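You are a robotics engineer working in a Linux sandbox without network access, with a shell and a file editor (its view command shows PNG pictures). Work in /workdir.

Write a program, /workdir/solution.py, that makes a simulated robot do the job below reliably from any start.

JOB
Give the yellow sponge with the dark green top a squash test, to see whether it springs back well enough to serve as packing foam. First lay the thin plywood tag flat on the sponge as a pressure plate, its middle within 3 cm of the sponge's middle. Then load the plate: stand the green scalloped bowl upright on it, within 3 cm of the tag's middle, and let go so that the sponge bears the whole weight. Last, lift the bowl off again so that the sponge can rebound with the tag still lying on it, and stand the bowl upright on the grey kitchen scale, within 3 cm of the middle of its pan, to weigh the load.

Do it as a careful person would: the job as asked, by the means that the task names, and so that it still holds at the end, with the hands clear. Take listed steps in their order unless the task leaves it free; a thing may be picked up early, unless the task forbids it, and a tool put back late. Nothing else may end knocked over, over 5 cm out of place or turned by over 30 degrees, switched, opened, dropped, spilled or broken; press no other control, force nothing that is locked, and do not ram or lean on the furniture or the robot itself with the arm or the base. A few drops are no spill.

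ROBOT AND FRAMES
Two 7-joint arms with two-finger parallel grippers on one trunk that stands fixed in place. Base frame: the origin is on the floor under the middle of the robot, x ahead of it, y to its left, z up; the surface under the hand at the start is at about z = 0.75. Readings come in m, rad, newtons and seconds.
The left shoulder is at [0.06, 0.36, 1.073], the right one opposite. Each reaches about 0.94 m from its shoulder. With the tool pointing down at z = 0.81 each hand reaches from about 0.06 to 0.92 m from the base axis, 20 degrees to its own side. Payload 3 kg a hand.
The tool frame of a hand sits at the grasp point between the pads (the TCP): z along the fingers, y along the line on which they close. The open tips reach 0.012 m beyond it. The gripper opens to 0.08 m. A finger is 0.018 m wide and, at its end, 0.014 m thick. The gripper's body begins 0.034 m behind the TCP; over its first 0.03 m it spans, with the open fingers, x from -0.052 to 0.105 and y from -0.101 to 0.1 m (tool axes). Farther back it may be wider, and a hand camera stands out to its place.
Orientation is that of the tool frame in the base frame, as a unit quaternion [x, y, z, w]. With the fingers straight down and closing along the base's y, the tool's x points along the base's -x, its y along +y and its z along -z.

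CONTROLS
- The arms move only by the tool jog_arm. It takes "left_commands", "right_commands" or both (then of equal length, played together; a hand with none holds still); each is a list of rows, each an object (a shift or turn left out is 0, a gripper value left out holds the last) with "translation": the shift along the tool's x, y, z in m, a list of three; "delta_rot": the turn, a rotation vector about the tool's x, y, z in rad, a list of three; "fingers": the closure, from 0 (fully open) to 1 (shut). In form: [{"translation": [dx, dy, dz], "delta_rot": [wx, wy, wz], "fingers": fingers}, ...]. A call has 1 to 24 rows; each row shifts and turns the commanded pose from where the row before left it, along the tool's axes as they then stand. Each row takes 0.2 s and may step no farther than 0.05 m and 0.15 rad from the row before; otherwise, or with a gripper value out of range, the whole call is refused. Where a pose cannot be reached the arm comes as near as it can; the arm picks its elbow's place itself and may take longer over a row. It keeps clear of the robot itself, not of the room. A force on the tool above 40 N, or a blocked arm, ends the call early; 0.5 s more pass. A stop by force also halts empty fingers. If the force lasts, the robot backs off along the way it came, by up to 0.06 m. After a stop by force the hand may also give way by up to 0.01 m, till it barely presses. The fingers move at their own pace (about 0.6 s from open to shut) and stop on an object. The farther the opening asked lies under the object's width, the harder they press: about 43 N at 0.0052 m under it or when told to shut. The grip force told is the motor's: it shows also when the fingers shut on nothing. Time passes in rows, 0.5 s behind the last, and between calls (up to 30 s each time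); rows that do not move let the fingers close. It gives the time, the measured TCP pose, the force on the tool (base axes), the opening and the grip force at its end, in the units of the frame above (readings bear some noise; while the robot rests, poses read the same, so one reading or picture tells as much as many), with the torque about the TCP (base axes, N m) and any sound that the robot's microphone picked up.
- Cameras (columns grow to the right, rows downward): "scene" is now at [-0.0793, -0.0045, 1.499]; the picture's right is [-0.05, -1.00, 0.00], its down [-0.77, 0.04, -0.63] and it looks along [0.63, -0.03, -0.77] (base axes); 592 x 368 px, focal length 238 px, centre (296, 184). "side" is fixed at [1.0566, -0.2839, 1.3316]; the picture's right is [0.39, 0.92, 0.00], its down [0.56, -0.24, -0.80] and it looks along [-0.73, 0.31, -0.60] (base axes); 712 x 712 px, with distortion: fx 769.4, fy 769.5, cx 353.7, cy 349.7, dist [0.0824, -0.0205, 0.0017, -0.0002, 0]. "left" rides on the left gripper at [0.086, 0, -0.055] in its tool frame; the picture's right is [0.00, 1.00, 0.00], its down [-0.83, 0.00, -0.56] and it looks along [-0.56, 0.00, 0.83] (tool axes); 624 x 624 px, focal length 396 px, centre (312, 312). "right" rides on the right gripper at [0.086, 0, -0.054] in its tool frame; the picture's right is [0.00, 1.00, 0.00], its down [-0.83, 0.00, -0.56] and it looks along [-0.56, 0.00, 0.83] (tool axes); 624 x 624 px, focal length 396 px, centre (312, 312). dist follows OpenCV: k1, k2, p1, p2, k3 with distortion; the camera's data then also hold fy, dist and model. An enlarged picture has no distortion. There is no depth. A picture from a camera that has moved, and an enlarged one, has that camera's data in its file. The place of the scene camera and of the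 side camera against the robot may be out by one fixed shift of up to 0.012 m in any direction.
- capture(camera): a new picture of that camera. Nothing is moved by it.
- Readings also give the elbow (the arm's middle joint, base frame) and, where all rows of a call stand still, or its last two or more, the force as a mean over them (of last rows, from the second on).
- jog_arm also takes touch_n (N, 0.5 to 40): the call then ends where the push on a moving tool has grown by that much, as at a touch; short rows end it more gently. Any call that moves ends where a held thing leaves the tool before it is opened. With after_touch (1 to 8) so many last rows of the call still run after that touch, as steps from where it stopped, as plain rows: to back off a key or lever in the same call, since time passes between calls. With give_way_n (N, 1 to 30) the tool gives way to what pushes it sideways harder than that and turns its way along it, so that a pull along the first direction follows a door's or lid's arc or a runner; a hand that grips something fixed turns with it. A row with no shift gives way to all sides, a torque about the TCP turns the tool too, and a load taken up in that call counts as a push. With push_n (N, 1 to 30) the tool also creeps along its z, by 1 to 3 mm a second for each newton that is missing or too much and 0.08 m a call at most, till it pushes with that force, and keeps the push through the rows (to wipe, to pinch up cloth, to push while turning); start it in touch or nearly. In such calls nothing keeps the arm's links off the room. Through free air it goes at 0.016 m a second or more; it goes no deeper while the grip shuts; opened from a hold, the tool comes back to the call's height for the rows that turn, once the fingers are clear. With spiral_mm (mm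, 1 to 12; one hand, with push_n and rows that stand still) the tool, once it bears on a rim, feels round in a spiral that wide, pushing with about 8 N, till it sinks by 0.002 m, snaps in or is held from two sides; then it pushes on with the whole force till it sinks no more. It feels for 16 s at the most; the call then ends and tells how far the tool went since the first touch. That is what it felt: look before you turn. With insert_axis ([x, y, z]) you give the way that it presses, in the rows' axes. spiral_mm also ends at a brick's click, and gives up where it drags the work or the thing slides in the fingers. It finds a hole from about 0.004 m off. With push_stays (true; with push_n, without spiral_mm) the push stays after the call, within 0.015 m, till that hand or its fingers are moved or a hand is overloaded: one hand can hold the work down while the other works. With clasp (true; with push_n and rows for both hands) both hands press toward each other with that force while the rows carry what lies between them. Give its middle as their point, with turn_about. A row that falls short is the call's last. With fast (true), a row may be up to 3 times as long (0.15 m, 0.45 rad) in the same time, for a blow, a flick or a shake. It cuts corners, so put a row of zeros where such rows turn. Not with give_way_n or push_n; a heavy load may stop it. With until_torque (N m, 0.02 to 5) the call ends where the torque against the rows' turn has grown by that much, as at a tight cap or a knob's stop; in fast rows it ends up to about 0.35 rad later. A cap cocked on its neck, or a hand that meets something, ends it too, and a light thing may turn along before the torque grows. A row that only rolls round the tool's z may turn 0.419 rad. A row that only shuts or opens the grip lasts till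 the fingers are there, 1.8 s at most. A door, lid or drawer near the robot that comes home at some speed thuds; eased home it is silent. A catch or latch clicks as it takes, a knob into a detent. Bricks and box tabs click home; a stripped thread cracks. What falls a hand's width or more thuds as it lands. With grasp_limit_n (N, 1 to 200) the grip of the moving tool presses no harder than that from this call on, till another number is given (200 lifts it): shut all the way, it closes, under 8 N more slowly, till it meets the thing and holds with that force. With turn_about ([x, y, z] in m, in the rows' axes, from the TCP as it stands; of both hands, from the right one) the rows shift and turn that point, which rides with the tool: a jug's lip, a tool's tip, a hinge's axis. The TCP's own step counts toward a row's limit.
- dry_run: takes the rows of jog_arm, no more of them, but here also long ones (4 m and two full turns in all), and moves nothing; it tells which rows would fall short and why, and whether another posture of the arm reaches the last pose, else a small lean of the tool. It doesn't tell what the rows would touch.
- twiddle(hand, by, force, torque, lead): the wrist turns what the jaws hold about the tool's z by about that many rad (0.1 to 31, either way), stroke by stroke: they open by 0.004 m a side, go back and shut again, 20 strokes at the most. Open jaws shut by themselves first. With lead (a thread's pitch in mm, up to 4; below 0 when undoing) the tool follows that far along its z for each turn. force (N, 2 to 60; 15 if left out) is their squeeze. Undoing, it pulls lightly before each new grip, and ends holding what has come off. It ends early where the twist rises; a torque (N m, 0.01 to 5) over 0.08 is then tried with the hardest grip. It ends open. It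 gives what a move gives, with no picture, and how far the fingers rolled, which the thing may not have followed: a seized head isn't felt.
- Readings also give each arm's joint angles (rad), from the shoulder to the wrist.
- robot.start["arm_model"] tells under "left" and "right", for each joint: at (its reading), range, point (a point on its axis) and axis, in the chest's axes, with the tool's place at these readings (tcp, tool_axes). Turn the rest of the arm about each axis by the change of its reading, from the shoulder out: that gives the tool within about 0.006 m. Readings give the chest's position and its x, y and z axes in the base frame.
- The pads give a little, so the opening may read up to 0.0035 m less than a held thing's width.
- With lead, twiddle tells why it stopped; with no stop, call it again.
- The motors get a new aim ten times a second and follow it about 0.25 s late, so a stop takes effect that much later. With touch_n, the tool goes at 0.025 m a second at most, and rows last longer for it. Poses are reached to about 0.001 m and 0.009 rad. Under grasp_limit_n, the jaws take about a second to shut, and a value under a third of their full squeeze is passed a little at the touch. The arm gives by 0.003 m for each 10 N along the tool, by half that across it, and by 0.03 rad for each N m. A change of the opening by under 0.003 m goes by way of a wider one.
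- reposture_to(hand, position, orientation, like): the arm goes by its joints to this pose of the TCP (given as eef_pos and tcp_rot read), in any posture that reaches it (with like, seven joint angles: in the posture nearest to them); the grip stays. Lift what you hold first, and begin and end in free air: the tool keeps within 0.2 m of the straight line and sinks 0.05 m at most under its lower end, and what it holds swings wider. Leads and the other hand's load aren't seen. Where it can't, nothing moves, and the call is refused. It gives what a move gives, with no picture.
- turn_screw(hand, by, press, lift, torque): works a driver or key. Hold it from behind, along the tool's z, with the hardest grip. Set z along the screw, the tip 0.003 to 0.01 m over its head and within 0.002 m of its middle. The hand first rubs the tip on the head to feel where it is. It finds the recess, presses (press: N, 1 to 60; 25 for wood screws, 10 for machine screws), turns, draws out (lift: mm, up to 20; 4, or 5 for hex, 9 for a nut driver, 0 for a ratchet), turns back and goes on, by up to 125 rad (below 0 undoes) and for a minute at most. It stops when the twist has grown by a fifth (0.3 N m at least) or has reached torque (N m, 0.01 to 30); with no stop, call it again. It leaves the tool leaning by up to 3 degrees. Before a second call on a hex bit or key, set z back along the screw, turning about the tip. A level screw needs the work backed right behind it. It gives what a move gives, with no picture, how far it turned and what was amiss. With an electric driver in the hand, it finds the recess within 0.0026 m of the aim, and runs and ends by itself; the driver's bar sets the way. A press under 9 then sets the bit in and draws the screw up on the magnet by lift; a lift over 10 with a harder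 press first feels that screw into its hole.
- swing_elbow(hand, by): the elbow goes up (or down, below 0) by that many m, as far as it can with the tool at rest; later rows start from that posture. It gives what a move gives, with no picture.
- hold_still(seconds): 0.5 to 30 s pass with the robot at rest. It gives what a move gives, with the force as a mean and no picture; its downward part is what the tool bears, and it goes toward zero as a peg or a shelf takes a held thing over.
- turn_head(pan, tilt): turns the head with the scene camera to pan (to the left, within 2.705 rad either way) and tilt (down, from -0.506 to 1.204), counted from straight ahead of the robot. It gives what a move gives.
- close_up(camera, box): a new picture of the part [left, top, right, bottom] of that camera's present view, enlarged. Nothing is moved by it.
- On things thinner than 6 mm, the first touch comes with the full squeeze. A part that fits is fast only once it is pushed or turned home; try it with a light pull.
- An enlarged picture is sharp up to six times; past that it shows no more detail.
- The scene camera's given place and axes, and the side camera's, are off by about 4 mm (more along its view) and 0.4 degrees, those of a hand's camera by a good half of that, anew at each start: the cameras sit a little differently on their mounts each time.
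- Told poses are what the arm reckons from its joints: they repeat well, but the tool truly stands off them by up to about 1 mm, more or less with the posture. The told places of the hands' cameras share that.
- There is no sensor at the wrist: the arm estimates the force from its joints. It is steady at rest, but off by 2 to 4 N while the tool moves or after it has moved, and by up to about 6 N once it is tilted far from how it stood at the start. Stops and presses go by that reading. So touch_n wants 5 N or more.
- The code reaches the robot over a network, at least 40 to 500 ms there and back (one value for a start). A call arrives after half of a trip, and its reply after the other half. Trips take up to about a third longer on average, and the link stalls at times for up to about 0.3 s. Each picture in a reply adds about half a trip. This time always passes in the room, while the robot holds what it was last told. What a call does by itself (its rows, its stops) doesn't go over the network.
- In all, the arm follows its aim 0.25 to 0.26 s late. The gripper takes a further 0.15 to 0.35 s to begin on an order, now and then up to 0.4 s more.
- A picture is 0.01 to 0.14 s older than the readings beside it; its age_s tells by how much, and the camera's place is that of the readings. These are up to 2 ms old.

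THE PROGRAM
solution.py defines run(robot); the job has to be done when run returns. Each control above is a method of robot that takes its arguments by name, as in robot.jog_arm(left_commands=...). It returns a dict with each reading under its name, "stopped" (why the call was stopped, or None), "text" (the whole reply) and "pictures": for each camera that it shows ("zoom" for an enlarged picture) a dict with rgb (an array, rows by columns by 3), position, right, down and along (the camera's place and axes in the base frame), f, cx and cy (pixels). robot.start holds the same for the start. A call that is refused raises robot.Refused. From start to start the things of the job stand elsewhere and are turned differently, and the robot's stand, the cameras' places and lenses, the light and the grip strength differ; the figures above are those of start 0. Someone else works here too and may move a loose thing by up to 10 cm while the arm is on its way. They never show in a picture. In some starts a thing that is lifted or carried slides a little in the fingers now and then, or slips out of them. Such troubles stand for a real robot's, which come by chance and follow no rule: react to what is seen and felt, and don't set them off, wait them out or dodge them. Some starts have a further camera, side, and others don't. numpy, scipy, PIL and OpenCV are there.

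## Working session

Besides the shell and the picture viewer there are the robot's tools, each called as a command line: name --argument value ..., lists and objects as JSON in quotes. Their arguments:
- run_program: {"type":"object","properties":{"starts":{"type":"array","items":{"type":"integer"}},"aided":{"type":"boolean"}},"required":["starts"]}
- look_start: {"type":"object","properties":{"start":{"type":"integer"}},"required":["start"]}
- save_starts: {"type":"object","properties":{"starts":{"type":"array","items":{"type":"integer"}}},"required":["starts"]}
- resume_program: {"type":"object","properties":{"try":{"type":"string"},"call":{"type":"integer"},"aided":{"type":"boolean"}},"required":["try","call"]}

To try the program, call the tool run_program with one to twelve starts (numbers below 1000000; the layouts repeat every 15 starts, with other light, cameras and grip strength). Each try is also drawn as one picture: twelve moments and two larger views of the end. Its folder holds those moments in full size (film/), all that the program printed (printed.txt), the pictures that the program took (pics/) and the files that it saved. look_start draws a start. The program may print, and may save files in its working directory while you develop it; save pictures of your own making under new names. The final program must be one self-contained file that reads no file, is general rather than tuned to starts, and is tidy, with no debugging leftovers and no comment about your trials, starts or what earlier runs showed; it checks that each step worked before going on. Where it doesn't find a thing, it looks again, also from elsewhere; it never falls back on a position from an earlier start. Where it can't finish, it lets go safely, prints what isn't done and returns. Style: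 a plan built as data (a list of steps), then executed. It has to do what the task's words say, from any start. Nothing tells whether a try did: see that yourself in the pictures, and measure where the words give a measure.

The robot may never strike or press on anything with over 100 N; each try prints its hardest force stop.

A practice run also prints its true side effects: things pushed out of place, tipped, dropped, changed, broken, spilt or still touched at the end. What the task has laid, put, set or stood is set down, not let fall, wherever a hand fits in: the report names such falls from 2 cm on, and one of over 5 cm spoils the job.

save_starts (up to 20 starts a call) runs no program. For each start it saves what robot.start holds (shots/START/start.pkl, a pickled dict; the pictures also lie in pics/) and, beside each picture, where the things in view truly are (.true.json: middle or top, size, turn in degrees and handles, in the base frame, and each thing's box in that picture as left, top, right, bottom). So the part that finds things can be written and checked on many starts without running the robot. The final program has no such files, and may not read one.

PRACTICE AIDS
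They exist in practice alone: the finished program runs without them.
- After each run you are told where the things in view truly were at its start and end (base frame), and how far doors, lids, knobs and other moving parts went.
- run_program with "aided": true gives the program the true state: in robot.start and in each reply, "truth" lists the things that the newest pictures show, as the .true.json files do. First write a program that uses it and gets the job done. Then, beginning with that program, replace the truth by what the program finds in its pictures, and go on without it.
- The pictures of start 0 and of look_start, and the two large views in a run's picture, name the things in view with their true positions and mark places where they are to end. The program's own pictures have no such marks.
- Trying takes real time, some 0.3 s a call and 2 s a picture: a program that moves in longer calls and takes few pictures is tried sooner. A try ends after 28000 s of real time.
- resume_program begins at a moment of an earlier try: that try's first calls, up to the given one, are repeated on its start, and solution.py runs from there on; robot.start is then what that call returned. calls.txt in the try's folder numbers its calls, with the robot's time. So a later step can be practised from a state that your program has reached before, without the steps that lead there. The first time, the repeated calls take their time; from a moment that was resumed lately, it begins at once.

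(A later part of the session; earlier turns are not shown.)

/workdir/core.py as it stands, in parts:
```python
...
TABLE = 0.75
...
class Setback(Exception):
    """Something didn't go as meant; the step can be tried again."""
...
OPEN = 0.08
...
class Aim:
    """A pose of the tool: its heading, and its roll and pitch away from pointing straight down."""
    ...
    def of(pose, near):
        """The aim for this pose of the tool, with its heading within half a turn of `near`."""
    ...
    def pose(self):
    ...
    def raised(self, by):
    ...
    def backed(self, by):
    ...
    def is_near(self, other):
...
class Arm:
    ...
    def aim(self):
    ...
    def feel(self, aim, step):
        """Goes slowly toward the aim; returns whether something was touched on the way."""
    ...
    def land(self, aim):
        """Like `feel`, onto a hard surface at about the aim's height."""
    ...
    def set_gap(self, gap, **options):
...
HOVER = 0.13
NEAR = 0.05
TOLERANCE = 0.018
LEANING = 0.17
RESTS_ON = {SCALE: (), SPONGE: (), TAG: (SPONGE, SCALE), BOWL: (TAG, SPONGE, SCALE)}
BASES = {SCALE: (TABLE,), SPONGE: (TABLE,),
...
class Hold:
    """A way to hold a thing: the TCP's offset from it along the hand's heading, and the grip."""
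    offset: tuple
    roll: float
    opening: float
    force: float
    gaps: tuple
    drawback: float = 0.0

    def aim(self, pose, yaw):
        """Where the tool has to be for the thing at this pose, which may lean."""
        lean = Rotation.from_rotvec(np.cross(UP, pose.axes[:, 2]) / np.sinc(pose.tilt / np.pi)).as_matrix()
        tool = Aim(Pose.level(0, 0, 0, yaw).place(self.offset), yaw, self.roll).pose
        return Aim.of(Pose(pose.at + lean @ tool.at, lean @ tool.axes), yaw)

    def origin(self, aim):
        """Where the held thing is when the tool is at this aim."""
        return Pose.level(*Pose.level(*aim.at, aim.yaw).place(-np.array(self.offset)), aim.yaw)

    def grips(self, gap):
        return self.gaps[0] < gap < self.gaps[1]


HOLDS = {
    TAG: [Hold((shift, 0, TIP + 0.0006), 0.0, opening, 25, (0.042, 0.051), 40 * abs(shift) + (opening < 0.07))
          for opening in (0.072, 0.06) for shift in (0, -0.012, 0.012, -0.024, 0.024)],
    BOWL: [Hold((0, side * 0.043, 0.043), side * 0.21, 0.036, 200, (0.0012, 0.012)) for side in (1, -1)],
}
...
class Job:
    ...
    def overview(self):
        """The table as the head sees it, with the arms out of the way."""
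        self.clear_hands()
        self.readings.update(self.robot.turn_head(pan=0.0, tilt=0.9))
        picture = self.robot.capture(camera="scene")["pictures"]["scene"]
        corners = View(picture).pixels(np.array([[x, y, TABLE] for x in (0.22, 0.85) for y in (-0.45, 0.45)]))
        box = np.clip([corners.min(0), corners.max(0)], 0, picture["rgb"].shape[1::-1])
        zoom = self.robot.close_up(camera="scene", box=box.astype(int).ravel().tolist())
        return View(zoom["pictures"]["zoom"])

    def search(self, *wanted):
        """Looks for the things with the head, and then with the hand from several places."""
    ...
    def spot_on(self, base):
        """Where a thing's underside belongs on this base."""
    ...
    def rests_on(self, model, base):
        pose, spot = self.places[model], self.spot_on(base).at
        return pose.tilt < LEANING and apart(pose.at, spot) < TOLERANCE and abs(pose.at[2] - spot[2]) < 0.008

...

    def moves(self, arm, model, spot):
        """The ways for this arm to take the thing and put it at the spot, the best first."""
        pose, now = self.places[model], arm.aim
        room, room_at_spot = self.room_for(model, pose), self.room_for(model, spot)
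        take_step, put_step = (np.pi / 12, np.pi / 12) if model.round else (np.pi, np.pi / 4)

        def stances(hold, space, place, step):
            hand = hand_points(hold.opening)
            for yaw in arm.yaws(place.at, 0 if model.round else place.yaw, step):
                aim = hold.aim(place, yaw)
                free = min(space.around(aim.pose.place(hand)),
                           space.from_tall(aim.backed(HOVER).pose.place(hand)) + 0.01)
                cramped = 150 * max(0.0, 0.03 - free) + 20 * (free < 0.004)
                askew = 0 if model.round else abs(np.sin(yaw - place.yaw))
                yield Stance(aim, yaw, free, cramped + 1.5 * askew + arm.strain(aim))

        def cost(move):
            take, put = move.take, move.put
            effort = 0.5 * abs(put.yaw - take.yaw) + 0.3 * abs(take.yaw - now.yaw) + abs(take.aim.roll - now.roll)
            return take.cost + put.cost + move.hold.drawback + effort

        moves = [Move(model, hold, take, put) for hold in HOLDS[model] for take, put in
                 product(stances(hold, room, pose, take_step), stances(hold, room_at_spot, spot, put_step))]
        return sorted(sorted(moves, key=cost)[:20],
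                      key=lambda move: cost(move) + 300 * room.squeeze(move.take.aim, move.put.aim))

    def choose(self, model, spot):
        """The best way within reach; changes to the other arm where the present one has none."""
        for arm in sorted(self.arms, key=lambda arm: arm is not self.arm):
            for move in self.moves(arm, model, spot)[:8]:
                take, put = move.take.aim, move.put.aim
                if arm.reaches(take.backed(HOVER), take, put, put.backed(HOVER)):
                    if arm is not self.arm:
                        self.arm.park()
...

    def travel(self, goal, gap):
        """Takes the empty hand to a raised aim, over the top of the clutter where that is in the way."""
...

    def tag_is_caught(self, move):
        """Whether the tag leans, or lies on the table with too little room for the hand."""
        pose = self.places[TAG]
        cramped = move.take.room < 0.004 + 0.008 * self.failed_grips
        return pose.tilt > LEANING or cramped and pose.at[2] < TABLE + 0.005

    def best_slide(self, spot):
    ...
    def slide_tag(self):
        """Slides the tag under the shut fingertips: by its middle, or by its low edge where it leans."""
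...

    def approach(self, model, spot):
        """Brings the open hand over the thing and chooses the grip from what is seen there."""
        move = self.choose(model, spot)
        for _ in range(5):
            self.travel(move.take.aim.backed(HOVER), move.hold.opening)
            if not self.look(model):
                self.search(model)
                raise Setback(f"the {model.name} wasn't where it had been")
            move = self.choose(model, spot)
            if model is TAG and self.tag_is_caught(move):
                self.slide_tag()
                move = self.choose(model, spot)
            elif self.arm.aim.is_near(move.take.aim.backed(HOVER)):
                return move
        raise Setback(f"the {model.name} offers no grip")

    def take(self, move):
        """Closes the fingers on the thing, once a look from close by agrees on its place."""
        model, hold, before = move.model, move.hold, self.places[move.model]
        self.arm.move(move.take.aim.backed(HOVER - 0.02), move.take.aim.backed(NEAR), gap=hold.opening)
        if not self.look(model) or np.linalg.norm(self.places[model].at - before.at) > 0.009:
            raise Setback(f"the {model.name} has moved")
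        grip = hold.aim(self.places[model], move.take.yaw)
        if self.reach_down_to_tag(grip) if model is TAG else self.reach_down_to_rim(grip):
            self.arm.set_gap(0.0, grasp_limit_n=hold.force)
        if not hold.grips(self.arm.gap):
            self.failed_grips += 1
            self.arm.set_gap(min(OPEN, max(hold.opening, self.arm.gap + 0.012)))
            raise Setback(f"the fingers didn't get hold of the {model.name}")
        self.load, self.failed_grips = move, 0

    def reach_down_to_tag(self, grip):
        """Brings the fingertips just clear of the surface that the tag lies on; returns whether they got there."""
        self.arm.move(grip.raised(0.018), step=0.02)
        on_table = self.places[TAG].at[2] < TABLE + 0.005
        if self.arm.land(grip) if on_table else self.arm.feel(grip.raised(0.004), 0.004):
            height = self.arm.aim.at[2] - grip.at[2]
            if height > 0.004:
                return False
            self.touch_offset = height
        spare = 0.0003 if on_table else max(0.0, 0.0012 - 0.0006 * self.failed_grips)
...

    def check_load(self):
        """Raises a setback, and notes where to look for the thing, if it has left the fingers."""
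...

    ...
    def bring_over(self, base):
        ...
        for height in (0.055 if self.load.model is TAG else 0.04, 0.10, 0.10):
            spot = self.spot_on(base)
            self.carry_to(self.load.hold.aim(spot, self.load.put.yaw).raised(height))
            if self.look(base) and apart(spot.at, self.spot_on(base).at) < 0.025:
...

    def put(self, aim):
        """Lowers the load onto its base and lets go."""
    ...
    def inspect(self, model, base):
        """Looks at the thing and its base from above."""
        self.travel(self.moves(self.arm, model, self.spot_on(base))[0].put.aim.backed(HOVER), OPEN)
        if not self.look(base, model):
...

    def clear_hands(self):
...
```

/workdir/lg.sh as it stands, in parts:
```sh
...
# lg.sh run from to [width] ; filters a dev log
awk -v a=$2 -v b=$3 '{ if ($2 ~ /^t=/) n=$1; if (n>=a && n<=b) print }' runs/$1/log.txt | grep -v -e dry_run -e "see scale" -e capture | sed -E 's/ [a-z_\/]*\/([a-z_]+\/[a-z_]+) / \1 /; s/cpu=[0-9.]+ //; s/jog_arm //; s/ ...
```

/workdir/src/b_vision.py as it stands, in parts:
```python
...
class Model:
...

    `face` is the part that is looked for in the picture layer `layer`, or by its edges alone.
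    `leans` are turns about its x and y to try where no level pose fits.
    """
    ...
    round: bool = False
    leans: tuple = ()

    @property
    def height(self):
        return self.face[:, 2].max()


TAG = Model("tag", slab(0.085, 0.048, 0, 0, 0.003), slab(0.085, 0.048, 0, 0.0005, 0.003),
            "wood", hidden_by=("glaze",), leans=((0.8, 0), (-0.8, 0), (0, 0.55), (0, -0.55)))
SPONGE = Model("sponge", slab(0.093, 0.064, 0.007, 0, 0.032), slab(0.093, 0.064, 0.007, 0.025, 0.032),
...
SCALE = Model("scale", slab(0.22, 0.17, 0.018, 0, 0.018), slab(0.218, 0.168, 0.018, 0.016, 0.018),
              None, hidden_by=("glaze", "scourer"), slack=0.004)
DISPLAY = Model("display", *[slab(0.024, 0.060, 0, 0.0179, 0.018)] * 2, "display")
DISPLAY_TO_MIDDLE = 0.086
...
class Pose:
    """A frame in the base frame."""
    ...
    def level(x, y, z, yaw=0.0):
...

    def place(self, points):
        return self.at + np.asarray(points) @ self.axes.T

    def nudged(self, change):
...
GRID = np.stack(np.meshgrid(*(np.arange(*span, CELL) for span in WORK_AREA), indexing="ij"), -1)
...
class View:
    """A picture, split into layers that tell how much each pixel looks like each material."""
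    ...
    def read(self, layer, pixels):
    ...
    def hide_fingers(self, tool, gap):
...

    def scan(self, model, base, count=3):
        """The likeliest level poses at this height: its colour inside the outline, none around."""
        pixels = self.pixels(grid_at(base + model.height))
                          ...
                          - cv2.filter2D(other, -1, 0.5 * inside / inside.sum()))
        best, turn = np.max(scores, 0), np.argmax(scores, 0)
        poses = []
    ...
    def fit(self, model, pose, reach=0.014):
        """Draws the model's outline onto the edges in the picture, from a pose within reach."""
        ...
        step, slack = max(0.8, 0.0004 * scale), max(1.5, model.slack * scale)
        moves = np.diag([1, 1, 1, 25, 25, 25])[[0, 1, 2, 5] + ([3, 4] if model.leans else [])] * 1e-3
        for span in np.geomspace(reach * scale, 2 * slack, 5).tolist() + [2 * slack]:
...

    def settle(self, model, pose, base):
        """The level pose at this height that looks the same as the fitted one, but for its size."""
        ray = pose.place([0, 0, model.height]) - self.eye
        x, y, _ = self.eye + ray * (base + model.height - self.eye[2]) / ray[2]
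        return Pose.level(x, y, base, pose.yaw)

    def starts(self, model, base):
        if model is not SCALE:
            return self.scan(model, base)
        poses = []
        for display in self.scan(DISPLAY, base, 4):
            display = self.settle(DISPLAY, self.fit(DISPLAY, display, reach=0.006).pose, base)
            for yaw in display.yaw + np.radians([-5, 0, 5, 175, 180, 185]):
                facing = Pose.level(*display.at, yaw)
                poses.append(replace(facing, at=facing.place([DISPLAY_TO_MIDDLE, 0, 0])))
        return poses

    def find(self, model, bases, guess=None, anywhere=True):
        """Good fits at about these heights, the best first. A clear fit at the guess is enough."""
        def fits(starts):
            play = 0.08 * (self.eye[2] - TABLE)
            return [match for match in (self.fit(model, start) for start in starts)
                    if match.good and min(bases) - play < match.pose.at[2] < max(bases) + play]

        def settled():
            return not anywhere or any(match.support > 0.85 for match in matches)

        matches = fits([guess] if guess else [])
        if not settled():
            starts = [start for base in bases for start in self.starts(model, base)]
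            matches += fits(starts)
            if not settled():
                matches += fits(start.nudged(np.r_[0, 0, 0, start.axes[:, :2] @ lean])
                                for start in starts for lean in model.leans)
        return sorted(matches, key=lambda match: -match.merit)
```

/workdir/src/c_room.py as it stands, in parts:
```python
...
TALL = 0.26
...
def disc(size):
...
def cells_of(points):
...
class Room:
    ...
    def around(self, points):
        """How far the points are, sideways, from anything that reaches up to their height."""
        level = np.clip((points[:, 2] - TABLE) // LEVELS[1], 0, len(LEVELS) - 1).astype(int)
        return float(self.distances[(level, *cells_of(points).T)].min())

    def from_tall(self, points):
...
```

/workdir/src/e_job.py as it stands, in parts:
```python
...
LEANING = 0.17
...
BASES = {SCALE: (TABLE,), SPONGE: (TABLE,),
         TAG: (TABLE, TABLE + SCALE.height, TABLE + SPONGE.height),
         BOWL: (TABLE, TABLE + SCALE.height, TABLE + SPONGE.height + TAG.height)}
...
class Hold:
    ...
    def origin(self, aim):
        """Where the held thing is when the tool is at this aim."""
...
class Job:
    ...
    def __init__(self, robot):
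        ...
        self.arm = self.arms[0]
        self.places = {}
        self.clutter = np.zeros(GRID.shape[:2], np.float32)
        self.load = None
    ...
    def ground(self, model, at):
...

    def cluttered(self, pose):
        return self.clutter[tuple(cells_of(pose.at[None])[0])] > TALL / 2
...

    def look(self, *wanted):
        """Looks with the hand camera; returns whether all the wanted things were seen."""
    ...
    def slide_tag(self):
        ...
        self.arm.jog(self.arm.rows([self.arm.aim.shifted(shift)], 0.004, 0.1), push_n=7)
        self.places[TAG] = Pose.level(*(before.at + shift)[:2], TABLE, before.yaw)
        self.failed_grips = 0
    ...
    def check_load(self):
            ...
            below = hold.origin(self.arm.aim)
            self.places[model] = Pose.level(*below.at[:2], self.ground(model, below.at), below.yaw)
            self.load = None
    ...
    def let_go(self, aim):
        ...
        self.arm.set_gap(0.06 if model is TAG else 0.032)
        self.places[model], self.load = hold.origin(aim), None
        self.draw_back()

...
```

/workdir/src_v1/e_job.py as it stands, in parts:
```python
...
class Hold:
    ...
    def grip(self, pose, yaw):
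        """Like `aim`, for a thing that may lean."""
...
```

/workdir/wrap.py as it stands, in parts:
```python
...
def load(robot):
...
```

View /workdir/v/a.png

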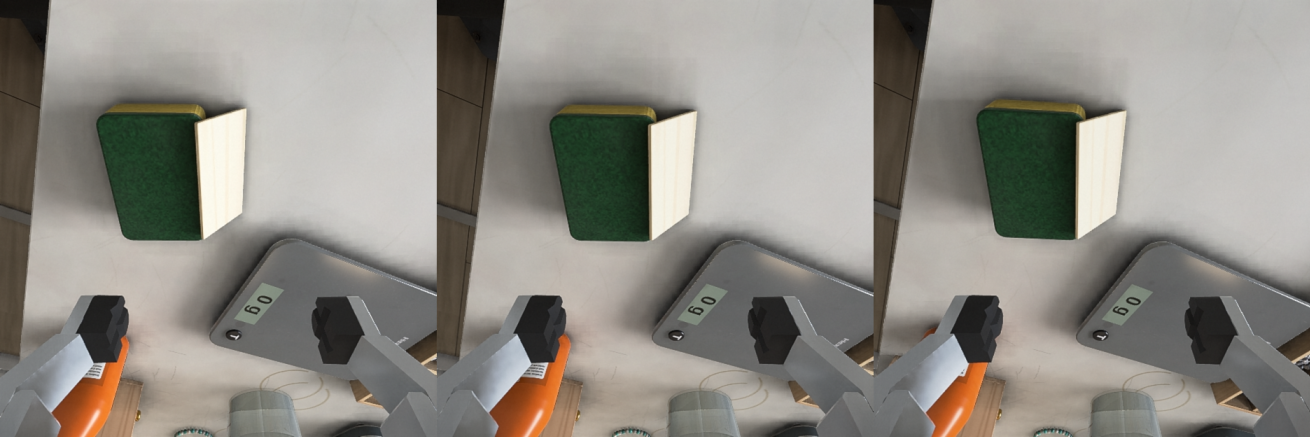

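```bash
cd /workdir && cat > v/dbg.py <<'E'
import sys; sys.path.insert(0,'/workdir')
import pickle,numpy as np,core,cv2
from scipy.spatial.transform import Rotation as Ro
run,n=sys.argv[1],int(sys.argv[2])
d=pickle.load(open(f'runs/{run}/{n:03d}.pkl','rb')); k=list(d['pictures'])[0]; l=d['last']
v=core.View(d['pictures'][k])
if k!='zoom': v.hide_fingers(core.Pose(np.array(l[k+'_eef_pos']),Ro.from_quat(l[k+'_tcp_rot']).as_matrix()),l[k+'_finger_gap'])
M=core.TAG
cv2.imwrite('v/a.png',(v.layers['wood']*255).astype(np.uint8))
for base in core.BASES[M]:
  for s in v.starts(M,base):
    print('start',s.at.round(3),round(np.degrees(s.yaw)))
    for lean in ((0,0),)+M.leans:
        m=v.fit(M,s.nudged(np.r_[0,0,0,s.axes[:,:2]@lean]))
        print('   ',lean,m.pose.at.round(3),'t%.0f v%.2f s%.2f h%.2f'%(np.degrees(m.pose.tilt),m.in_view,m.support,m.hold))
E
python3 v/dbg.py 014_start4 40
```

```text
start [ 0.412 -0.468  0.75 ] 90
    (0, 0) [ 0.411 -0.466  0.738] t14 v1.00 s0.40 h0.06
    (0.8, 0) [ 0.407 -0.469  0.752] t36 v0.99 s0.37 h0.03
    (-0.8, 0) [ 0.408 -0.466  0.749] t48 v0.97 s0.49 h0.04
    (0, 0.55) [ 0.412 -0.472  0.751] t30 v0.90 s0.42 h0.09
    (0, -0.55) [ 0.412 -0.473  0.758] t41 v1.00 s0.34 h0.01
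start [ 0.428 -0.428  0.75 ] 0
    (0, 0) [ 0.426 -0.429  0.752] t16 v1.00 s0.30 h0.11
    (0.8, 0) [ 0.426 -0.428  0.751] t59 v1.00 s0.30 h0.11
    (-0.8, 0) [ 0.426 -0.431  0.759] t53 v1.00 s0.30 h0.11
    (0, 0.55) [ 0.419 -0.428  0.75 ] t38 v1.00 s0.25 h0.04
    (0, -0.55) [ 0.424 -0.43   0.754] t26 v1.00 s0.29 h0.08
start [ 0.436 -0.5    0.75 ] 0
    (0, 0) [ 0.434 -0.501  0.753] t6 v1.00 s0.21 h0.02
    (0.8, 0) [ 0.434 -0.501  0.752] t33 v1.00 s0.20 h0.01
    (-0.8, 0) [ 0.433 -0.502  0.754] t46 v0.76 s0.21 h-0.00
    (0, 0.55) [ 0.429 -0.502  0.754] t16 v1.00 s0.23 h0.02
    (0, -0.55) [ 0.43  -0.503  0.756] t34 v0.76 s0.28 h0.02
start [ 0.412 -0.484  0.768] 90
    (0, 0) [ 0.409 -0.487  0.768] t14 v0.97 s0.44 h0.01
    (0.8, 0) [ 0.407 -0.485  0.771] t38 v0.68 s0.33 h0.01
    (-0.8, 0) [ 0.408 -0.482  0.765] t46 v0.74 s0.54 h0.01
    (0, 0.55) [ 0.408 -0.487  0.762] t36 v0.69 s0.40 h0.00
    (0, -0.55) [ 0.409 -0.494  0.781] t43 v0.47 s0.68 h0.00
start [ 0.408 -0.444  0.768] 90
    (0, 0) [ 0.404 -0.445  0.758] t34 v1.00 s0.40 h0.03
    (0.8, 0) [ 0.402 -0.443  0.766] t35 v0.94 s0.33 h0.01
    (-0.8, 0) [ 0.403 -0.444  0.768] t52 v0.81 s0.57 h0.04
    (0, 0.55) [ 0.408 -0.444  0.766] t34 v0.76 s0.48 h0.10
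    (0, -0.55) [ 0.405 -0.449  0.768] t69 v0.78 s0.56 h0.01
start [ 0.404 -0.404  0.768] 90
    (0, 0) [ 0.405 -0.402  0.762] t10 v1.00 s0.42 h0.10
    (0.8, 0) [ 0.398 -0.407  0.775] t38 v1.00 s0.36 h0.02
    (-0.8, 0) [ 0.398 -0.408  0.772] t54 v0.91 s0.51 h0.02
    (0, 0.55) [ 0.404 -0.405  0.77 ] t34 v0.95 s0.29 h0.00
    (0, -0.55) [ 0.404 -0.401  0.76 ] t42 v1.00 s0.45 h0.12
start [ 0.408 -0.444  0.782] 90
    (0, 0) [ 0.402 -0.447  0.779] t23 v0.96 s0.40 h0.01
    (0.8, 0) [ 0.404 -0.447  0.789] t55 v0.57 s0.22 h0.00
    (-0.8, 0) [ 0.403 -0.442  0.774] t54 v0.72 s0.57 h0.03
    (0, 0.55) [ 0.407 -0.44   0.771] t42 v0.71 s0.42 h0.07
    (0, -0.55) [ 0.406 -0.445  0.782] t39 v0.72 s0.45 h0.01
start [ 0.404 -0.384  0.782] 90
    (0, 0) [ 0.402 -0.383  0.779] t8 v1.00 s0.41 h0.09
    (0.8, 0) [ 0.394 -0.386  0.783] t39 v0.96 s0.35 h0.01
    (-0.8, 0) [ 0.395 -0.389  0.783] t57 v0.86 s0.54 h0.03
    (0, 0.55) [ 0.401 -0.388  0.79 ] t28 v0.72 s0.47 h0.09
    (0, -0.55) [ 0.402 -0.383  0.778] t28 v1.00 s0.34 h0.01
start [ 0.416 -0.344  0.782] 15
    (0, 0) [ 0.416 -0.345  0.786] t8 v1.00 s0.29 h0.10
    (0.8, 0) [ 0.416 -0.345  0.785] t53 v1.00 s0.28 h0.09
    (-0.8, 0) [ 0.416 -0.346  0.788] t49 v1.00 s0.21 h0.03
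    (0, 0.55) [ 0.409 -0.345  0.782] t34 v1.00 s0.21 h0.02
    (0, -0.55) [ 0.413 -0.342  0.795] t27 v0.96 s0.32 h0.05
```

```bash
cd /workdir && grep -n -B4 -A2 "40 N" runs/01[2-4]*/log.txt | sed -E 's/cpu=[0-9.]+ //; s/ +/ /g' | cut -c1-260 | head -30
```

```text
runs/012_start11/log.txt-19- 11 t= 13.6 capture transfer/take/look l[0.3375, 0.1315, 0.8125] yaw=-90 gap=0.0722 Fz=0.8 | tag [0.336, 0.13, 0.751] 90.0 0 |bowl [0.573, 0.135, 0.775] -78.0 0 |onge [0.381, -0.14, 0.766] 
runs/012_start11/log.txt-20- see tag True [0.3366, 0.1302, 0.75] yaw 90 tilt 0 err 0.7
runs/012_start11/log.txt-21- 12 t= 14.9 jog_arm transfer/take/reach_down_to_tag/move l[0.3366, 0.1301, 0.7801] yaw=-90 gap=0.0722 Fz=0.6 | tag [0.336, 0.13, 0.751] 90.0 0 |bowl [0.573, 0.135, 0.775] -78.0 0 |onge [0.381, -0.14, 0.766] 
runs/012_start11/log.txt-22- 13 t= 16.4 jog_arm transfer/take/reach_down_to_tag/feel l[0.3366, 0.1298, 0.766] yaw=-90 gap=0.0722 Fz=-0.5 | tag [0.336, 0.13, 0.751] 90.0 0 |bowl [0.573, 0.135, 0.775] -78.0 0 |onge [0.381, -0.14, 0.766] 
runs/012_start11/log.txt:23: 14 t= 18.7 jog_arm transfer/take/reach_down_to_tag/feel l[0.337, 0.1299, 0.762] yaw=-90 gap=0.0722 Fz=0.2 | tag [0.336, 0.13, 0.751] 90.0 0 |bowl [0.573, 0.135, 0.775] -78.0 0 |onge [0.381, -0.14, 0.766] STOP:stopped in row 9 (left
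runs/012_start11/log.txt-24- 15 t= 19.6 jog_arm transfer/take/reach_down_to_tag/move l[0.3369, 0.1299, 0.762] yaw=-90 gap=0.0722 Fz=-0.4 | tag [0.336, 0.13, 0.751] 90.0 0 |bowl [0.573, 0.135, 0.775] -78.0 0 |onge [0.381, -0.14, 0.766] 
runs/012_start11/log.txt-25- 16 t= 21.3 jog_arm transfer/take/set_gap l[0.3369, 0.1299, 0.762] yaw=-90 gap=0.0472 Fz=-0.4 | tag [0.337, 0.13, 0.752] 90.0 0 |bowl [0.573, 0.135, 0.775] -78.0 0 |onge [0.381, -0.14, 0.766] 
--
runs/014_start10/log.txt-151-100 t= 177.6 capture transfer/approach/slide_tag/look l[0.4737, -0.0205, 0.8208] yaw=-74 gap=0.0000 Fz=1.6 | tag [0.452, -0.047, 0.777] 16.0 40 |bowl [0.665, 0.195, 0.775] 119.0 0 |onge [0.419, -0.083, 0.766] 
runs/014_start10/log.txt-152- see tag True [0.4523, -0.0516, 0.7744] yaw 16 tilt 38 err 4.6
runs/014_start10/log.txt-153-101 t= 179.4 jog_arm transfer/approach/slide_tag/move l[0.4739, -0.0203, 0.8079] yaw=-74 gap=0.0000 Fz=0.3 | tag [0.452, -0.047, 0.777] 16.0 40 |bowl [0.665, 0.195, 0.775] 119.0 0 |onge [0.419, -0.083, 0.766] 
runs/014_start10/log.txt-154-102 t= 183.4 jog_arm transfer/approach/slide_tag/land/feel l[0.4738, -0.0208, 0.7724] yaw=-74 gap=0.0000 Fz=1.1 | tag [0.451, -0.048, 0.763] 16.0 29 |bowl [0.665, 0.195, 0.775] 119.0 0 |onge [0.414, -0.099, 0.766] STOP:stopped in r
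runs/014_start10/log.txt:155:103 t= 188.1 jog_arm transfer/approach/slide_tag l[0.4731, 0.0484, 0.7631] yaw=-74 gap=0.0003 Fz=0.4 | tag [0.451, -0.048, 0.763] 16.0 29 |bowl [0.665, 0.195, 0.775] 119.0 0 |onge [0.414, -0.099, 0.766] STOP:stopped in row 20 (left
runs/014_start10/log.txt-156-104 t= 190.4 jog_arm transfer/approach/slide_tag/draw_back/move l[0.473, 0.0491, 0.9148] yaw=-74 gap=0.0000 Fz=0.5 | tag [0.451, -0.048, 0.763] 16.0 29 |bowl [0.665, 0.195, 0.775] 119.0 0 |onge [0.414, -0.099, 0.766] 
runs/014_start10/log.txt-157-105 t= 190.4 dry_run transfer/approach/choose/reaches l[0.473, 0.0491, 0.9148] yaw=-74 gap=0.0000 Fz=0.5
```

```bash
cd /workdir && sed -n '146,156p' runs/014_start10/log.txt | sed -E 's/cpu=[0-9.]+ //; s/ +/ /g; s/\|bowl[^|]*//' | cut -c1-360; grep -n "STOP" runs/014_start10/log.txt | sed -E 's/cpu=[0-9.]+ //; s/ +/ /g; s/\|bowl[^|]*//' | cut -c1-330
```

```text
 97 t= 170.9 dry_run transfer/approach/choose/reaches l[0.4924, -0.0996, 0.8828] yaw=-161 gap=0.0716 Fz=1.5
 choose (0, 0, 0.0126) 0.072 take -164 put -158 room 0.034 putroom 0.030
## slide
 98 t= 176.2 jog_arm transfer/approach/slide_tag/travel/move l[0.4732, -0.0201, 0.8942] yaw=-74 gap=0.0000 Fz=0.6 | tag [0.452, -0.047, 0.777] 16.0 40 |onge [0.419, -0.083, 0.766] 
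 99 t= 177.6 jog_arm transfer/approach/slide_tag/move l[0.4737, -0.0205, 0.8208] yaw=-74 gap=0.0000 Fz=1.6 | tag [0.452, -0.047, 0.777] 16.0 40 |onge [0.419, -0.083, 0.766] 
100 t= 177.6 capture transfer/approach/slide_tag/look l[0.4737, -0.0205, 0.8208] yaw=-74 gap=0.0000 Fz=1.6 | tag [0.452, -0.047, 0.777] 16.0 40 |onge [0.419, -0.083, 0.766] 
 see tag True [0.4523, -0.0516, 0.7744] yaw 16 tilt 38 err 4.6
101 t= 179.4 jog_arm transfer/approach/slide_tag/move l[0.4739, -0.0203, 0.8079] yaw=-74 gap=0.0000 Fz=0.3 | tag [0.452, -0.047, 0.777] 16.0 40 |onge [0.419, -0.083, 0.766] 
102 t= 183.4 jog_arm transfer/approach/slide_tag/land/feel l[0.4738, -0.0208, 0.7724] yaw=-74 gap=0.0000 Fz=1.1 | tag [0.451, -0.048, 0.763] 16.0 29 |onge [0.414, -0.099, 0.766] STOP:stopped in row 14 (left hand): the force on the tool changed by as much as was asked; the commanded pose now l
103 t= 188.1 jog_arm transfer/approach/slide_tag l[0.4731, 0.0484, 0.7631] yaw=-74 gap=0.0003 Fz=0.4 | tag [0.451, -0.048, 0.763] 16.0 29 |onge [0.414, -0.099, 0.766] STOP:stopped in row 20 (left hand): the force on the tool passed its limit at 40 N (the readings are from after the
104 t= 190.4 jog_arm transfer/approach/slide_tag/draw_back/move l[0.473, 0.0491, 0.9148] yaw=-74 gap=0.0000 Fz=0.5 | tag [0.451, -0.048, 0.763] 16.0 29 |onge [0.414, -0.099, 0.766] 
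24: 14 t= 22.9 jog_arm transfer/take/reach_down_to_tag/land/feel l[0.4881, 0.0739, 0.7628] yaw=-90 gap=0.0721 Fz=-0.6 | tag [0.488, 0.076, 0.751] 90.0 0 |onge [0.466, -0.088, 0.766] STOP:stopped in row 11 (left hand): the force on the tool changed by as much as was asked; the commanded pose now l
49: 31 t= 50.9 jog_arm transfer/approach/slide_tag/land/feel l[0.5506, -0.0475, 0.7874] yaw=172 gap=0.0000 Fz=2.8 | tag [0.518, -0.062, 0.777] 22.0 11 |onge [0.456, -0.091, 0.766] STOP:stopped in row 11 (left hand): the force on the tool changed by as much as was asked; the commanded pose now l
66: 42 t= 71.6 jog_arm transfer/approach/slide_tag/land/feel l[0.5021, 0.0036, 0.7739] yaw=-104 gap=0.0000 Fz=1.7 | tag [0.521, -0.011, 0.762] 16.0 21 |onge [0.419, -0.083, 0.766] STOP:stopped in row 9 (left hand): the force on the tool changed by as much as was asked; the commanded pose now li
83: 54 t= 94.1 jog_arm transfer/approach/slide_tag/land/feel l[0.5135, 0.0086, 0.7737] yaw=-105 gap=0.0000 Fz=2.8 | tag [0.52, -0.008, 0.762] 16.0 26 |onge [0.419, -0.083, 0.766] STOP:stopped in row 8 (left hand): the force on the tool changed by as much as was asked; the commanded pose now li
101: 66 t= 118.7 jog_arm transfer/approach/slide_tag/land/feel l[0.5197, -0.0031, 0.7657] yaw=-38 gap=0.0000 Fz=1.2 | tag [0.52, -0.004, 0.751] 22.0 0 |onge [0.419, -0.083, 0.766] STOP:stopped in row 6 (left hand): the force on the tool changed by as much as was asked; the commanded pose now li
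116: 77 t= 140.4 jog_arm transfer/take/reach_down_to_tag/land/feel l[0.4939, 0.0432, 0.7628] yaw=-157 gap=0.0721 Fz=0.9 | tag [0.494, 0.044, 0.751] 23.0 0 |onge [0.419, -0.083, 0.766] STOP:stopped in row 12 (left hand): the force on the tool changed by as much as was asked; the commanded pose now l
154:102 t= 183.4 jog_arm transfer/approach/slide_tag/land/feel l[0.4738, -0.0208, 0.7724] yaw=-74 gap=0.0000 Fz=1.1 | tag [0.451, -0.048, 0.763] 16.0 29 |onge [0.414, -0.099, 0.766] STOP:stopped in row 14 (left hand): the force on the tool changed by as much as was asked; the commanded pose now l
155:103 t= 188.1 jog_arm transfer/approach/slide_tag l[0.4731, 0.0484, 0.7631] yaw=-74 gap=0.0003 Fz=0.4 | tag [0.451, -0.048, 0.763] 16.0 29 |onge [0.414, -0.099, 0.766] STOP:stopped in row 20 (left hand): the force on the tool passed its limit at 40 N (the readings are from after the
171:114 t= 208.9 jog_arm transfer/approach/slide_tag/land/feel l[0.4317, -0.0324, 0.7658] yaw=-73 gap=0.0000 Fz=0.1 | tag [0.457, -0.044, 0.751] 13.0 0 |onge [0.41, -0.115, 0.766] STOP:stopped in row 6 (left hand): the force on the tool changed by as much as was asked; the commanded pose now li
186:125 t= 230.9 jog_arm transfer/take/reach_down_to_tag/land/feel l[0.4159, 0.0244, 0.7626] yaw=-167 gap=0.0716 Fz=1.4 | tag [0.417, 0.025, 0.751] 13.0 0 |onge [0.41, -0.115, 0.766] STOP:stopped in row 11 (left hand): the force on the tool changed by as much as was asked; the commanded pose now l
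291:195 t= 339.4 jog_arm transfer/put/lower_bowl/feel l[0.6271, -0.1137, 0.8107] yaw=-75 gap=0.0032 Fz=2.0 | tag [0.408, -0.116, 0.784] 67.0 0 |onge [0.41, -0.115, 0.766] STOP:stopped in row 7 (left hand): the force on the tool changed by as much as was asked; the commanded pose now li
```

```bash
cd /workdir && cp -r src src_v2 && python3 - <<'E'
def sub(p,a,b):
    s=open(p).read(); assert s.count(a)==1,(p,a,s.count(a)); open(p,'w').write(s.replace(a,b))
V='src/b_vision.py'; R='src/c_room.py'; J='src/e_job.py'; A='src/d_arm.py'
sub(V,'''    @property
    def merit(self):''','''    @property
    def clear(self):
        return self.support > 0.85

    @property
    def merit(self):''')
sub(V,'''    def scan(self, model, base, count=3):
        """The likeliest level poses at this height: its colour inside the outline, none around."""''','''    def scan(self, model, base, region, count=3):
        """The likeliest level poses at this height: its colour inside the outline, none around."""''')
sub(V,"best, turn = np.max(scores, 0), np.argmax(scores, 0)","best, turn = np.max(scores, 0) * region, np.argmax(scores, 0)")
s=open(V).read()
i=s.index("    def settle(self")
s=s[:i]+'''    def settle(self, model, pose, base):
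        """The level pose at this height that looks the same as the fitted one, but for its size."""
        ray = pose.place([0, 0, model.height]) - self.eye
        x, y, _ = self.eye + ray * (base + model.height - self.eye[2]) / ray[2]
        return Pose.level(x, y, base, pose.yaw)

    def prop(self, model, pose, base):
        """The leaning pose, moved along the line of sight till its lowest point is at this height."""
        ray = pose.at - self.eye
        return replace(pose, at=pose.at + ray * (base - pose.place(model.body)[:, 2].min()) / ray[2])

    def starts(self, model, base, region):
        if model is not SCALE:
            return self.scan(model, base, region)
        poses = []
        for display in self.scan(DISPLAY, base, True, 4):
            display = self.settle(DISPLAY, self.fit(DISPLAY, display, reach=0.006).pose, base)
            for yaw in display.yaw + np.radians([-5, 0, 5, 175, 180, 185]):
                facing = Pose.level(*display.at, yaw)
                poses.append(replace(facing, at=facing.place([DISPLAY_TO_MIDDLE, 0, 0])))
        return poses

    def find(self, model, bases, guess=None, region=None):
        """Good fits at about these heights, the best first.

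        The region, a mask of the table's cells, is searched unless the guess gives a clear fit.
        """
        def fits(starts):
            play = 0.08 * (self.eye[2] - TABLE)
            return [match for match in (self.fit(model, start) for start in starts)
                    if match.good and min(bases) - play < match.pose.at[2] < max(bases) + play]

        def settled():
            return region is None or any(match.clear for match in matches)

        matches = fits([guess] if guess else [])
        if not settled():
            starts = [start for base in bases for start in self.starts(model, base, region)]
            matches += fits(starts)
            if not settled():
                matches += fits(start.nudged(np.r_[0, 0, 0, start.axes[:, :2] @ lean])
                                for start in starts for lean in model.leans)
        return sorted(matches, key=lambda match: -match.merit)
'''
open(V,'w').write(s)

sub(R,'''        """How far the points are, sideways, from anything that reaches up to their height."""
''','''        """How far the points are, sideways, from anything that reaches up to their height."""
        if points[:, 2].min() < TABLE - 0.001:
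            return points[:, 2].min() - TABLE
''')

s=open(J).read()
i=s.index("    def cluttered(self"); j=s.index("    def look(self")
s=s[:i]+'''    def region(self, model):
        """Where the thing can be: near its last sure place, or on bare table a little farther off."""
        if model not in self.sure_places:
            return self.clutter >= 0
        distance = np.linalg.norm(GRID - self.sure_places[model].at[:2], axis=2)
        bare = cv2.erode((np.abs(self.clutter) < TALL / 2).astype(np.uint8), disc(13)) > 0
        return (distance < 0.13) | (distance < 0.35) & bare

    def note(self, model, pose, sure=True):
        self.places[model] = pose
        if sure:
            self.sure_places[model] = pose

    def locate(self, view, model, anywhere=True):
        """Looks for the thing in the view and notes its place; returns whether it was seen."""
        region = self.region(model)
        matches = view.find(model, BASES[model], self.places.get(model), region if anywhere else None)
        match = next((match for match in matches if region[tuple(cells_of(match.pose.at[None])[0])]), None)
        if match is None:
            return False
        fitted = match.pose
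        distance = np.linalg.norm(fitted.at - view.eye)

        def misfit(pose):
            lowest = pose.place(model.body)[:, 2].min()
            unsupported = not leans and abs(self.ground(model, pose.at) - lowest) > 0.005
            return abs(pose.at[2] - fitted.at[2]) + 0.08 * distance * unsupported

        leans = distance < 0.3 and match.in_view > 0.6 and fitted.tilt > LEANING
        rest = view.prop if leans else view.settle
        self.note(model, min((rest(model, fitted, base) for base in BASES[model]), key=misfit), match.clear)
        return True

'''+s[j:]
open(J,'w').write(s)
sub(J,'''        self.places = {}
''','''        self.places, self.sure_places = {}, {}
''')
sub(J,"self.places[TAG] = Pose.level(*(before.at + shift)[:2], TABLE, before.yaw)","self.note(TAG, Pose.level(*(before.at + shift)[:2], TABLE, before.yaw))")
sub(J,"self.places[model] = Pose.level(*below.at[:2], self.ground(model, below.at), below.yaw)","self.note(model, Pose.level(*below.at[:2], self.ground(model, below.at), below.yaw))")
sub(J,'''        self.places[model], self.load = hold.origin(aim), None
''','''        self.note(model, hold.origin(aim))
        self.load = None
''')
E
./build.sh; cat ev.py | head -50
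```

```text
import sys,re
# print only lines where something changes notably
for s in sys.argv[2:]:
    print('#####',s)
    prev=None
    for l in open(f'runs/{sys.argv[1]}_start{s}/log.txt'):
        l=l.rstrip().replace('stopped in row','row').replace('(left hand): the force on the tool changed by as much as was asked; the commanded pos','touch')
        parts=l.split('|')
        if len(parts)<4: print('      ',l[:300]); continue
        key=[]
        for p in parts[1:]:
            m=re.search(r'rel\[(.*?)\]',p)
            v=[float(x) for x in m.group(1).split()] if m else [float(x)*1000 for x in re.search(r'\[(.*?)\]',p).group(1).split()]
            key.append((bool(m),v))
        show=prev is None or 'row' in l
        if prev:
            for a,b in zip(key,prev):
                if a[0]!=b[0] or max(abs(x-y) for x,y in zip(a[1],b[1]))>2.5: show=True
        if show: print(re.sub(r' +',' ',l).replace('0.','.')[:260]); prev=key
```

```bash
cd /workdir && python3 - <<'E'
def sub(p,a,b,n=1):
    s=open(p).read(); assert s.count(a)==n,(p,a,s.count(a)); open(p,'w').write(s.replace(a,b))
V='src/b_vision.py'; R='src/c_room.py'; J='src/e_job.py'; A='src/d_arm.py'
sub(V,'''    def place(self, points):''','''    @property
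    def leans(self):
        return self.tilt > 0.17

    def levelled(self):
        return Pose.level(*self.at, self.yaw)

    def place(self, points):''')
sub(J,"LEANING = 0.17\n","")
sub(J,'''    """A way to hold a thing: the TCP's offset from it along the hand's heading, and the grip."""
''','''    """A way to hold a thing: the TCP's offset from it along the hand's heading, and the grip.

    The fingers go deeper by `sink` where the thing leans and so leaves room under it.
    """
''')
sub(J,'''    drawback: float = 0.0
''','''    sink: float = 0.0
    drawback: float = 0.0
''')
sub(J,"return Aim.of(Pose(pose.at + lean @ tool.at, lean @ tool.axes), yaw)","return Aim.of(Pose(pose.at + lean @ tool.at, lean @ tool.axes), yaw).backed(-self.sink * pose.leans)")
sub(J,'''0.0, opening, 25, (0.042, 0.051), 40 * abs(shift) + (opening < 0.07))
''','''0.0, opening, 25, (0.042, 0.051),
               sink=0.004, drawback=40 * abs(shift) + (opening < 0.07))
''')
sub(J,"and fitted.tilt > LEANING","and fitted.leans")
sub(J,"return pose.tilt < LEANING and apart","return not pose.leans and apart")
sub(J,'''    def moves(self, arm, model, spot):
        """The ways for this arm to take the thing and put it at the spot, the best first."""
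        pose, now = self.places[model], arm.aim
''','''    def moves(self, arm, model, pose, spot):
        """The ways for this arm to take the thing at the pose and put it at the spot, the best first."""
        now = arm.aim
''')
sub(J,"def choose(self, model, spot):","def choose(self, model, pose, spot):")
sub(J,"self.moves(arm, model, spot)[:8]","self.moves(arm, model, pose, spot)[:8]")
sub(J,'''        self.clear_hands()
        raise Setback(f"no arm''','''        self.failed_grips += 1
        self.search(model)
        raise Setback(f"no arm''')
sub(J,'''    def tag_is_caught(self, move):
        """Whether the tag leans, or lies on the table with too little room for the hand."""
        pose = self.places[TAG]
        cramped = move.take.room < 0.004 + 0.008 * self.failed_grips
        return pose.tilt > LEANING or cramped and pose.at[2] < TABLE + 0.005
''','''    def tag_is_caught(self, spot):
        """Whether the tag lies on the table, or leans, with too little room for the hand."""
        pose = self.places[TAG]
        return ((pose.leans or pose.at[2] < TABLE + 0.005)
                and self.moves(self.arm, TAG, pose, spot)[0].take.room < 0.004 + 0.008 * self.failed_grips)
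''')
s=open(J).read()
i=s.index("    def approach(self"); j=s.index("    def check_load(self")
s=s[:i]+'''    def approach(self, model, spot):
        """Brings the open hand over the thing and chooses the grip from what is seen there."""
        move = self.choose(model, self.places[model].levelled(), spot)
        for _ in range(5):
            self.travel(move.take.aim.backed(HOVER), move.hold.opening)
            if not self.look(model):
                self.search(model)
                raise Setback(f"the {model.name} wasn't where it had been")
            caught = model is TAG and self.tag_is_caught(spot)
            if caught:
                self.slide_tag()
            move = self.choose(model, self.places[model], spot)
            if not caught and self.arm.aim.is_near(move.take.aim.backed(HOVER)):
                return move
        raise Setback(f"the {model.name} offers no grip")

    def take(self, move):
        """Closes the fingers on the thing, once a look from close by agrees on its place."""
        model, hold, before = move.model, move.hold, self.places[move.model]
        self.arm.move(move.take.aim.backed(HOVER - 0.02), move.take.aim.backed(NEAR), gap=hold.opening)
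        if not self.look(model) or np.linalg.norm(self.places[model].at - before.at) > 0.009:
            raise Setback(f"the {model.name} has moved")
        pose = self.places[model]
        reach = self.reach_down if model is TAG and not pose.leans else self.reach_astride
        if reach(hold.aim(pose, move.take.yaw)):
            self.arm.set_gap(0.0, grasp_limit_n=hold.force)
        if not hold.grips(self.arm.gap):
            self.failed_grips += 1
            self.arm.set_gap(min(OPEN, max(hold.opening, self.arm.gap + 0.012)))
            raise Setback(f"the fingers didn't get hold of the {model.name}")
        self.load, self.failed_grips = move, 0

    def reach_down(self, grip):
        """Brings the fingertips just clear of what the tag lies on; returns whether they got there."""
        self.arm.move(grip.raised(0.018), step=0.02)
        on_table = self.places[TAG].at[2] < TABLE + 0.005
        if self.arm.land(grip) if on_table else self.arm.feel(grip.raised(0.004), 0.004):
            height = self.arm.aim.at[2] - grip.at[2]
            if height > 0.004:
                return False
            self.touch_offset = height
        spare = 0.0003 if on_table else max(0.0, 0.0012 - 0.0006 * self.failed_grips)
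        self.arm.move(grip.raised(self.touch_offset + spare), step=0.002)
        return True

    def reach_astride(self, grip):
        """Brings the fingers astride a rim or a leaning plate; returns whether they got there."""
        self.arm.move(grip.backed(0.028), step=0.02)
        return not self.arm.feel(grip, 0.004) or np.linalg.norm(self.arm.aim.at - grip.at) < 0.004

'''+s[j:]
open(J,'w').write(s)
sub(J,"self.travel(self.moves(self.arm, model, self.spot_on(base))[0].put.aim.backed(HOVER), OPEN)","spot = self.spot_on(base)\n        self.travel(self.moves(self.arm, model, spot, spot)[0].put.aim.backed(HOVER), OPEN)")
sub(V,"([3, 4] if model.leans else [])","([3, 4] if model.tilts else [])")
sub(V,"for lean in model.leans)","for lean in model.tilts)")
sub(V,"    leans: tuple = ()","    tilts: tuple = ()")
sub(V,"`leans` are","`tilts` are")
sub(V," leans=((","  tilts=((".replace("  "," "),2)
E
./build.sh; grep -n "LEANING\|leans" core.py; cat > drops.json <<'E'
[[["tag","sponge",0.05,0.0,0.05],["tag","sponge",0.0,0.038,0.03],["tag","sponge",-0.06,0.01,0.04]],
 [["tag","sponge",0.0,-0.04,0.02],["tag","sponge",0.045,0.03,0.05],["tag","sponge",0.0,0.045,0.02]],
 [["tag","sponge",0.06,0.0,0.01],["tag","sponge",-0.055,0.0,0.01],["tag","sponge",0.05,-0.03,0.01]]]
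E
echo 0 > dropn.txt; cp drop_solution.py solution.py; python3 -c "import core"
```

```text
92:    def leans(self):
535:        """Grows as the wrist twists, leans or nears the other arm, and where the arm fell short before."""
611:    The fingers go deeper by `sink` where the thing leans and so leaves room under it.
625:        return Aim.of(Pose(pose.at + lean @ tool.at, lean @ tool.axes), yaw).backed(-self.sink * pose.leans)
710:            unsupported = not leans and abs(self.ground(model, pose.at) - lowest) > 0.005
713:        leans = distance < 0.3 and match.in_view > 0.6 and fitted.leans
714:        rest = view.prop if leans else view.settle
769:        return not pose.leans and apart(pose.at, spot) < TOLERANCE and abs(pose.at[2] - spot[2]) < 0.008
832:        """Whether the tag lies on the table, or leans, with too little room for the hand."""
834:        return ((pose.leans or pose.at[2] < TABLE + 0.005)
862:        """Slides the tag under the shut fingertips: by its middle, or by its low edge where it leans."""
905:        reach = self.reach_down if model is TAG and not pose.leans else self.reach_astride
```

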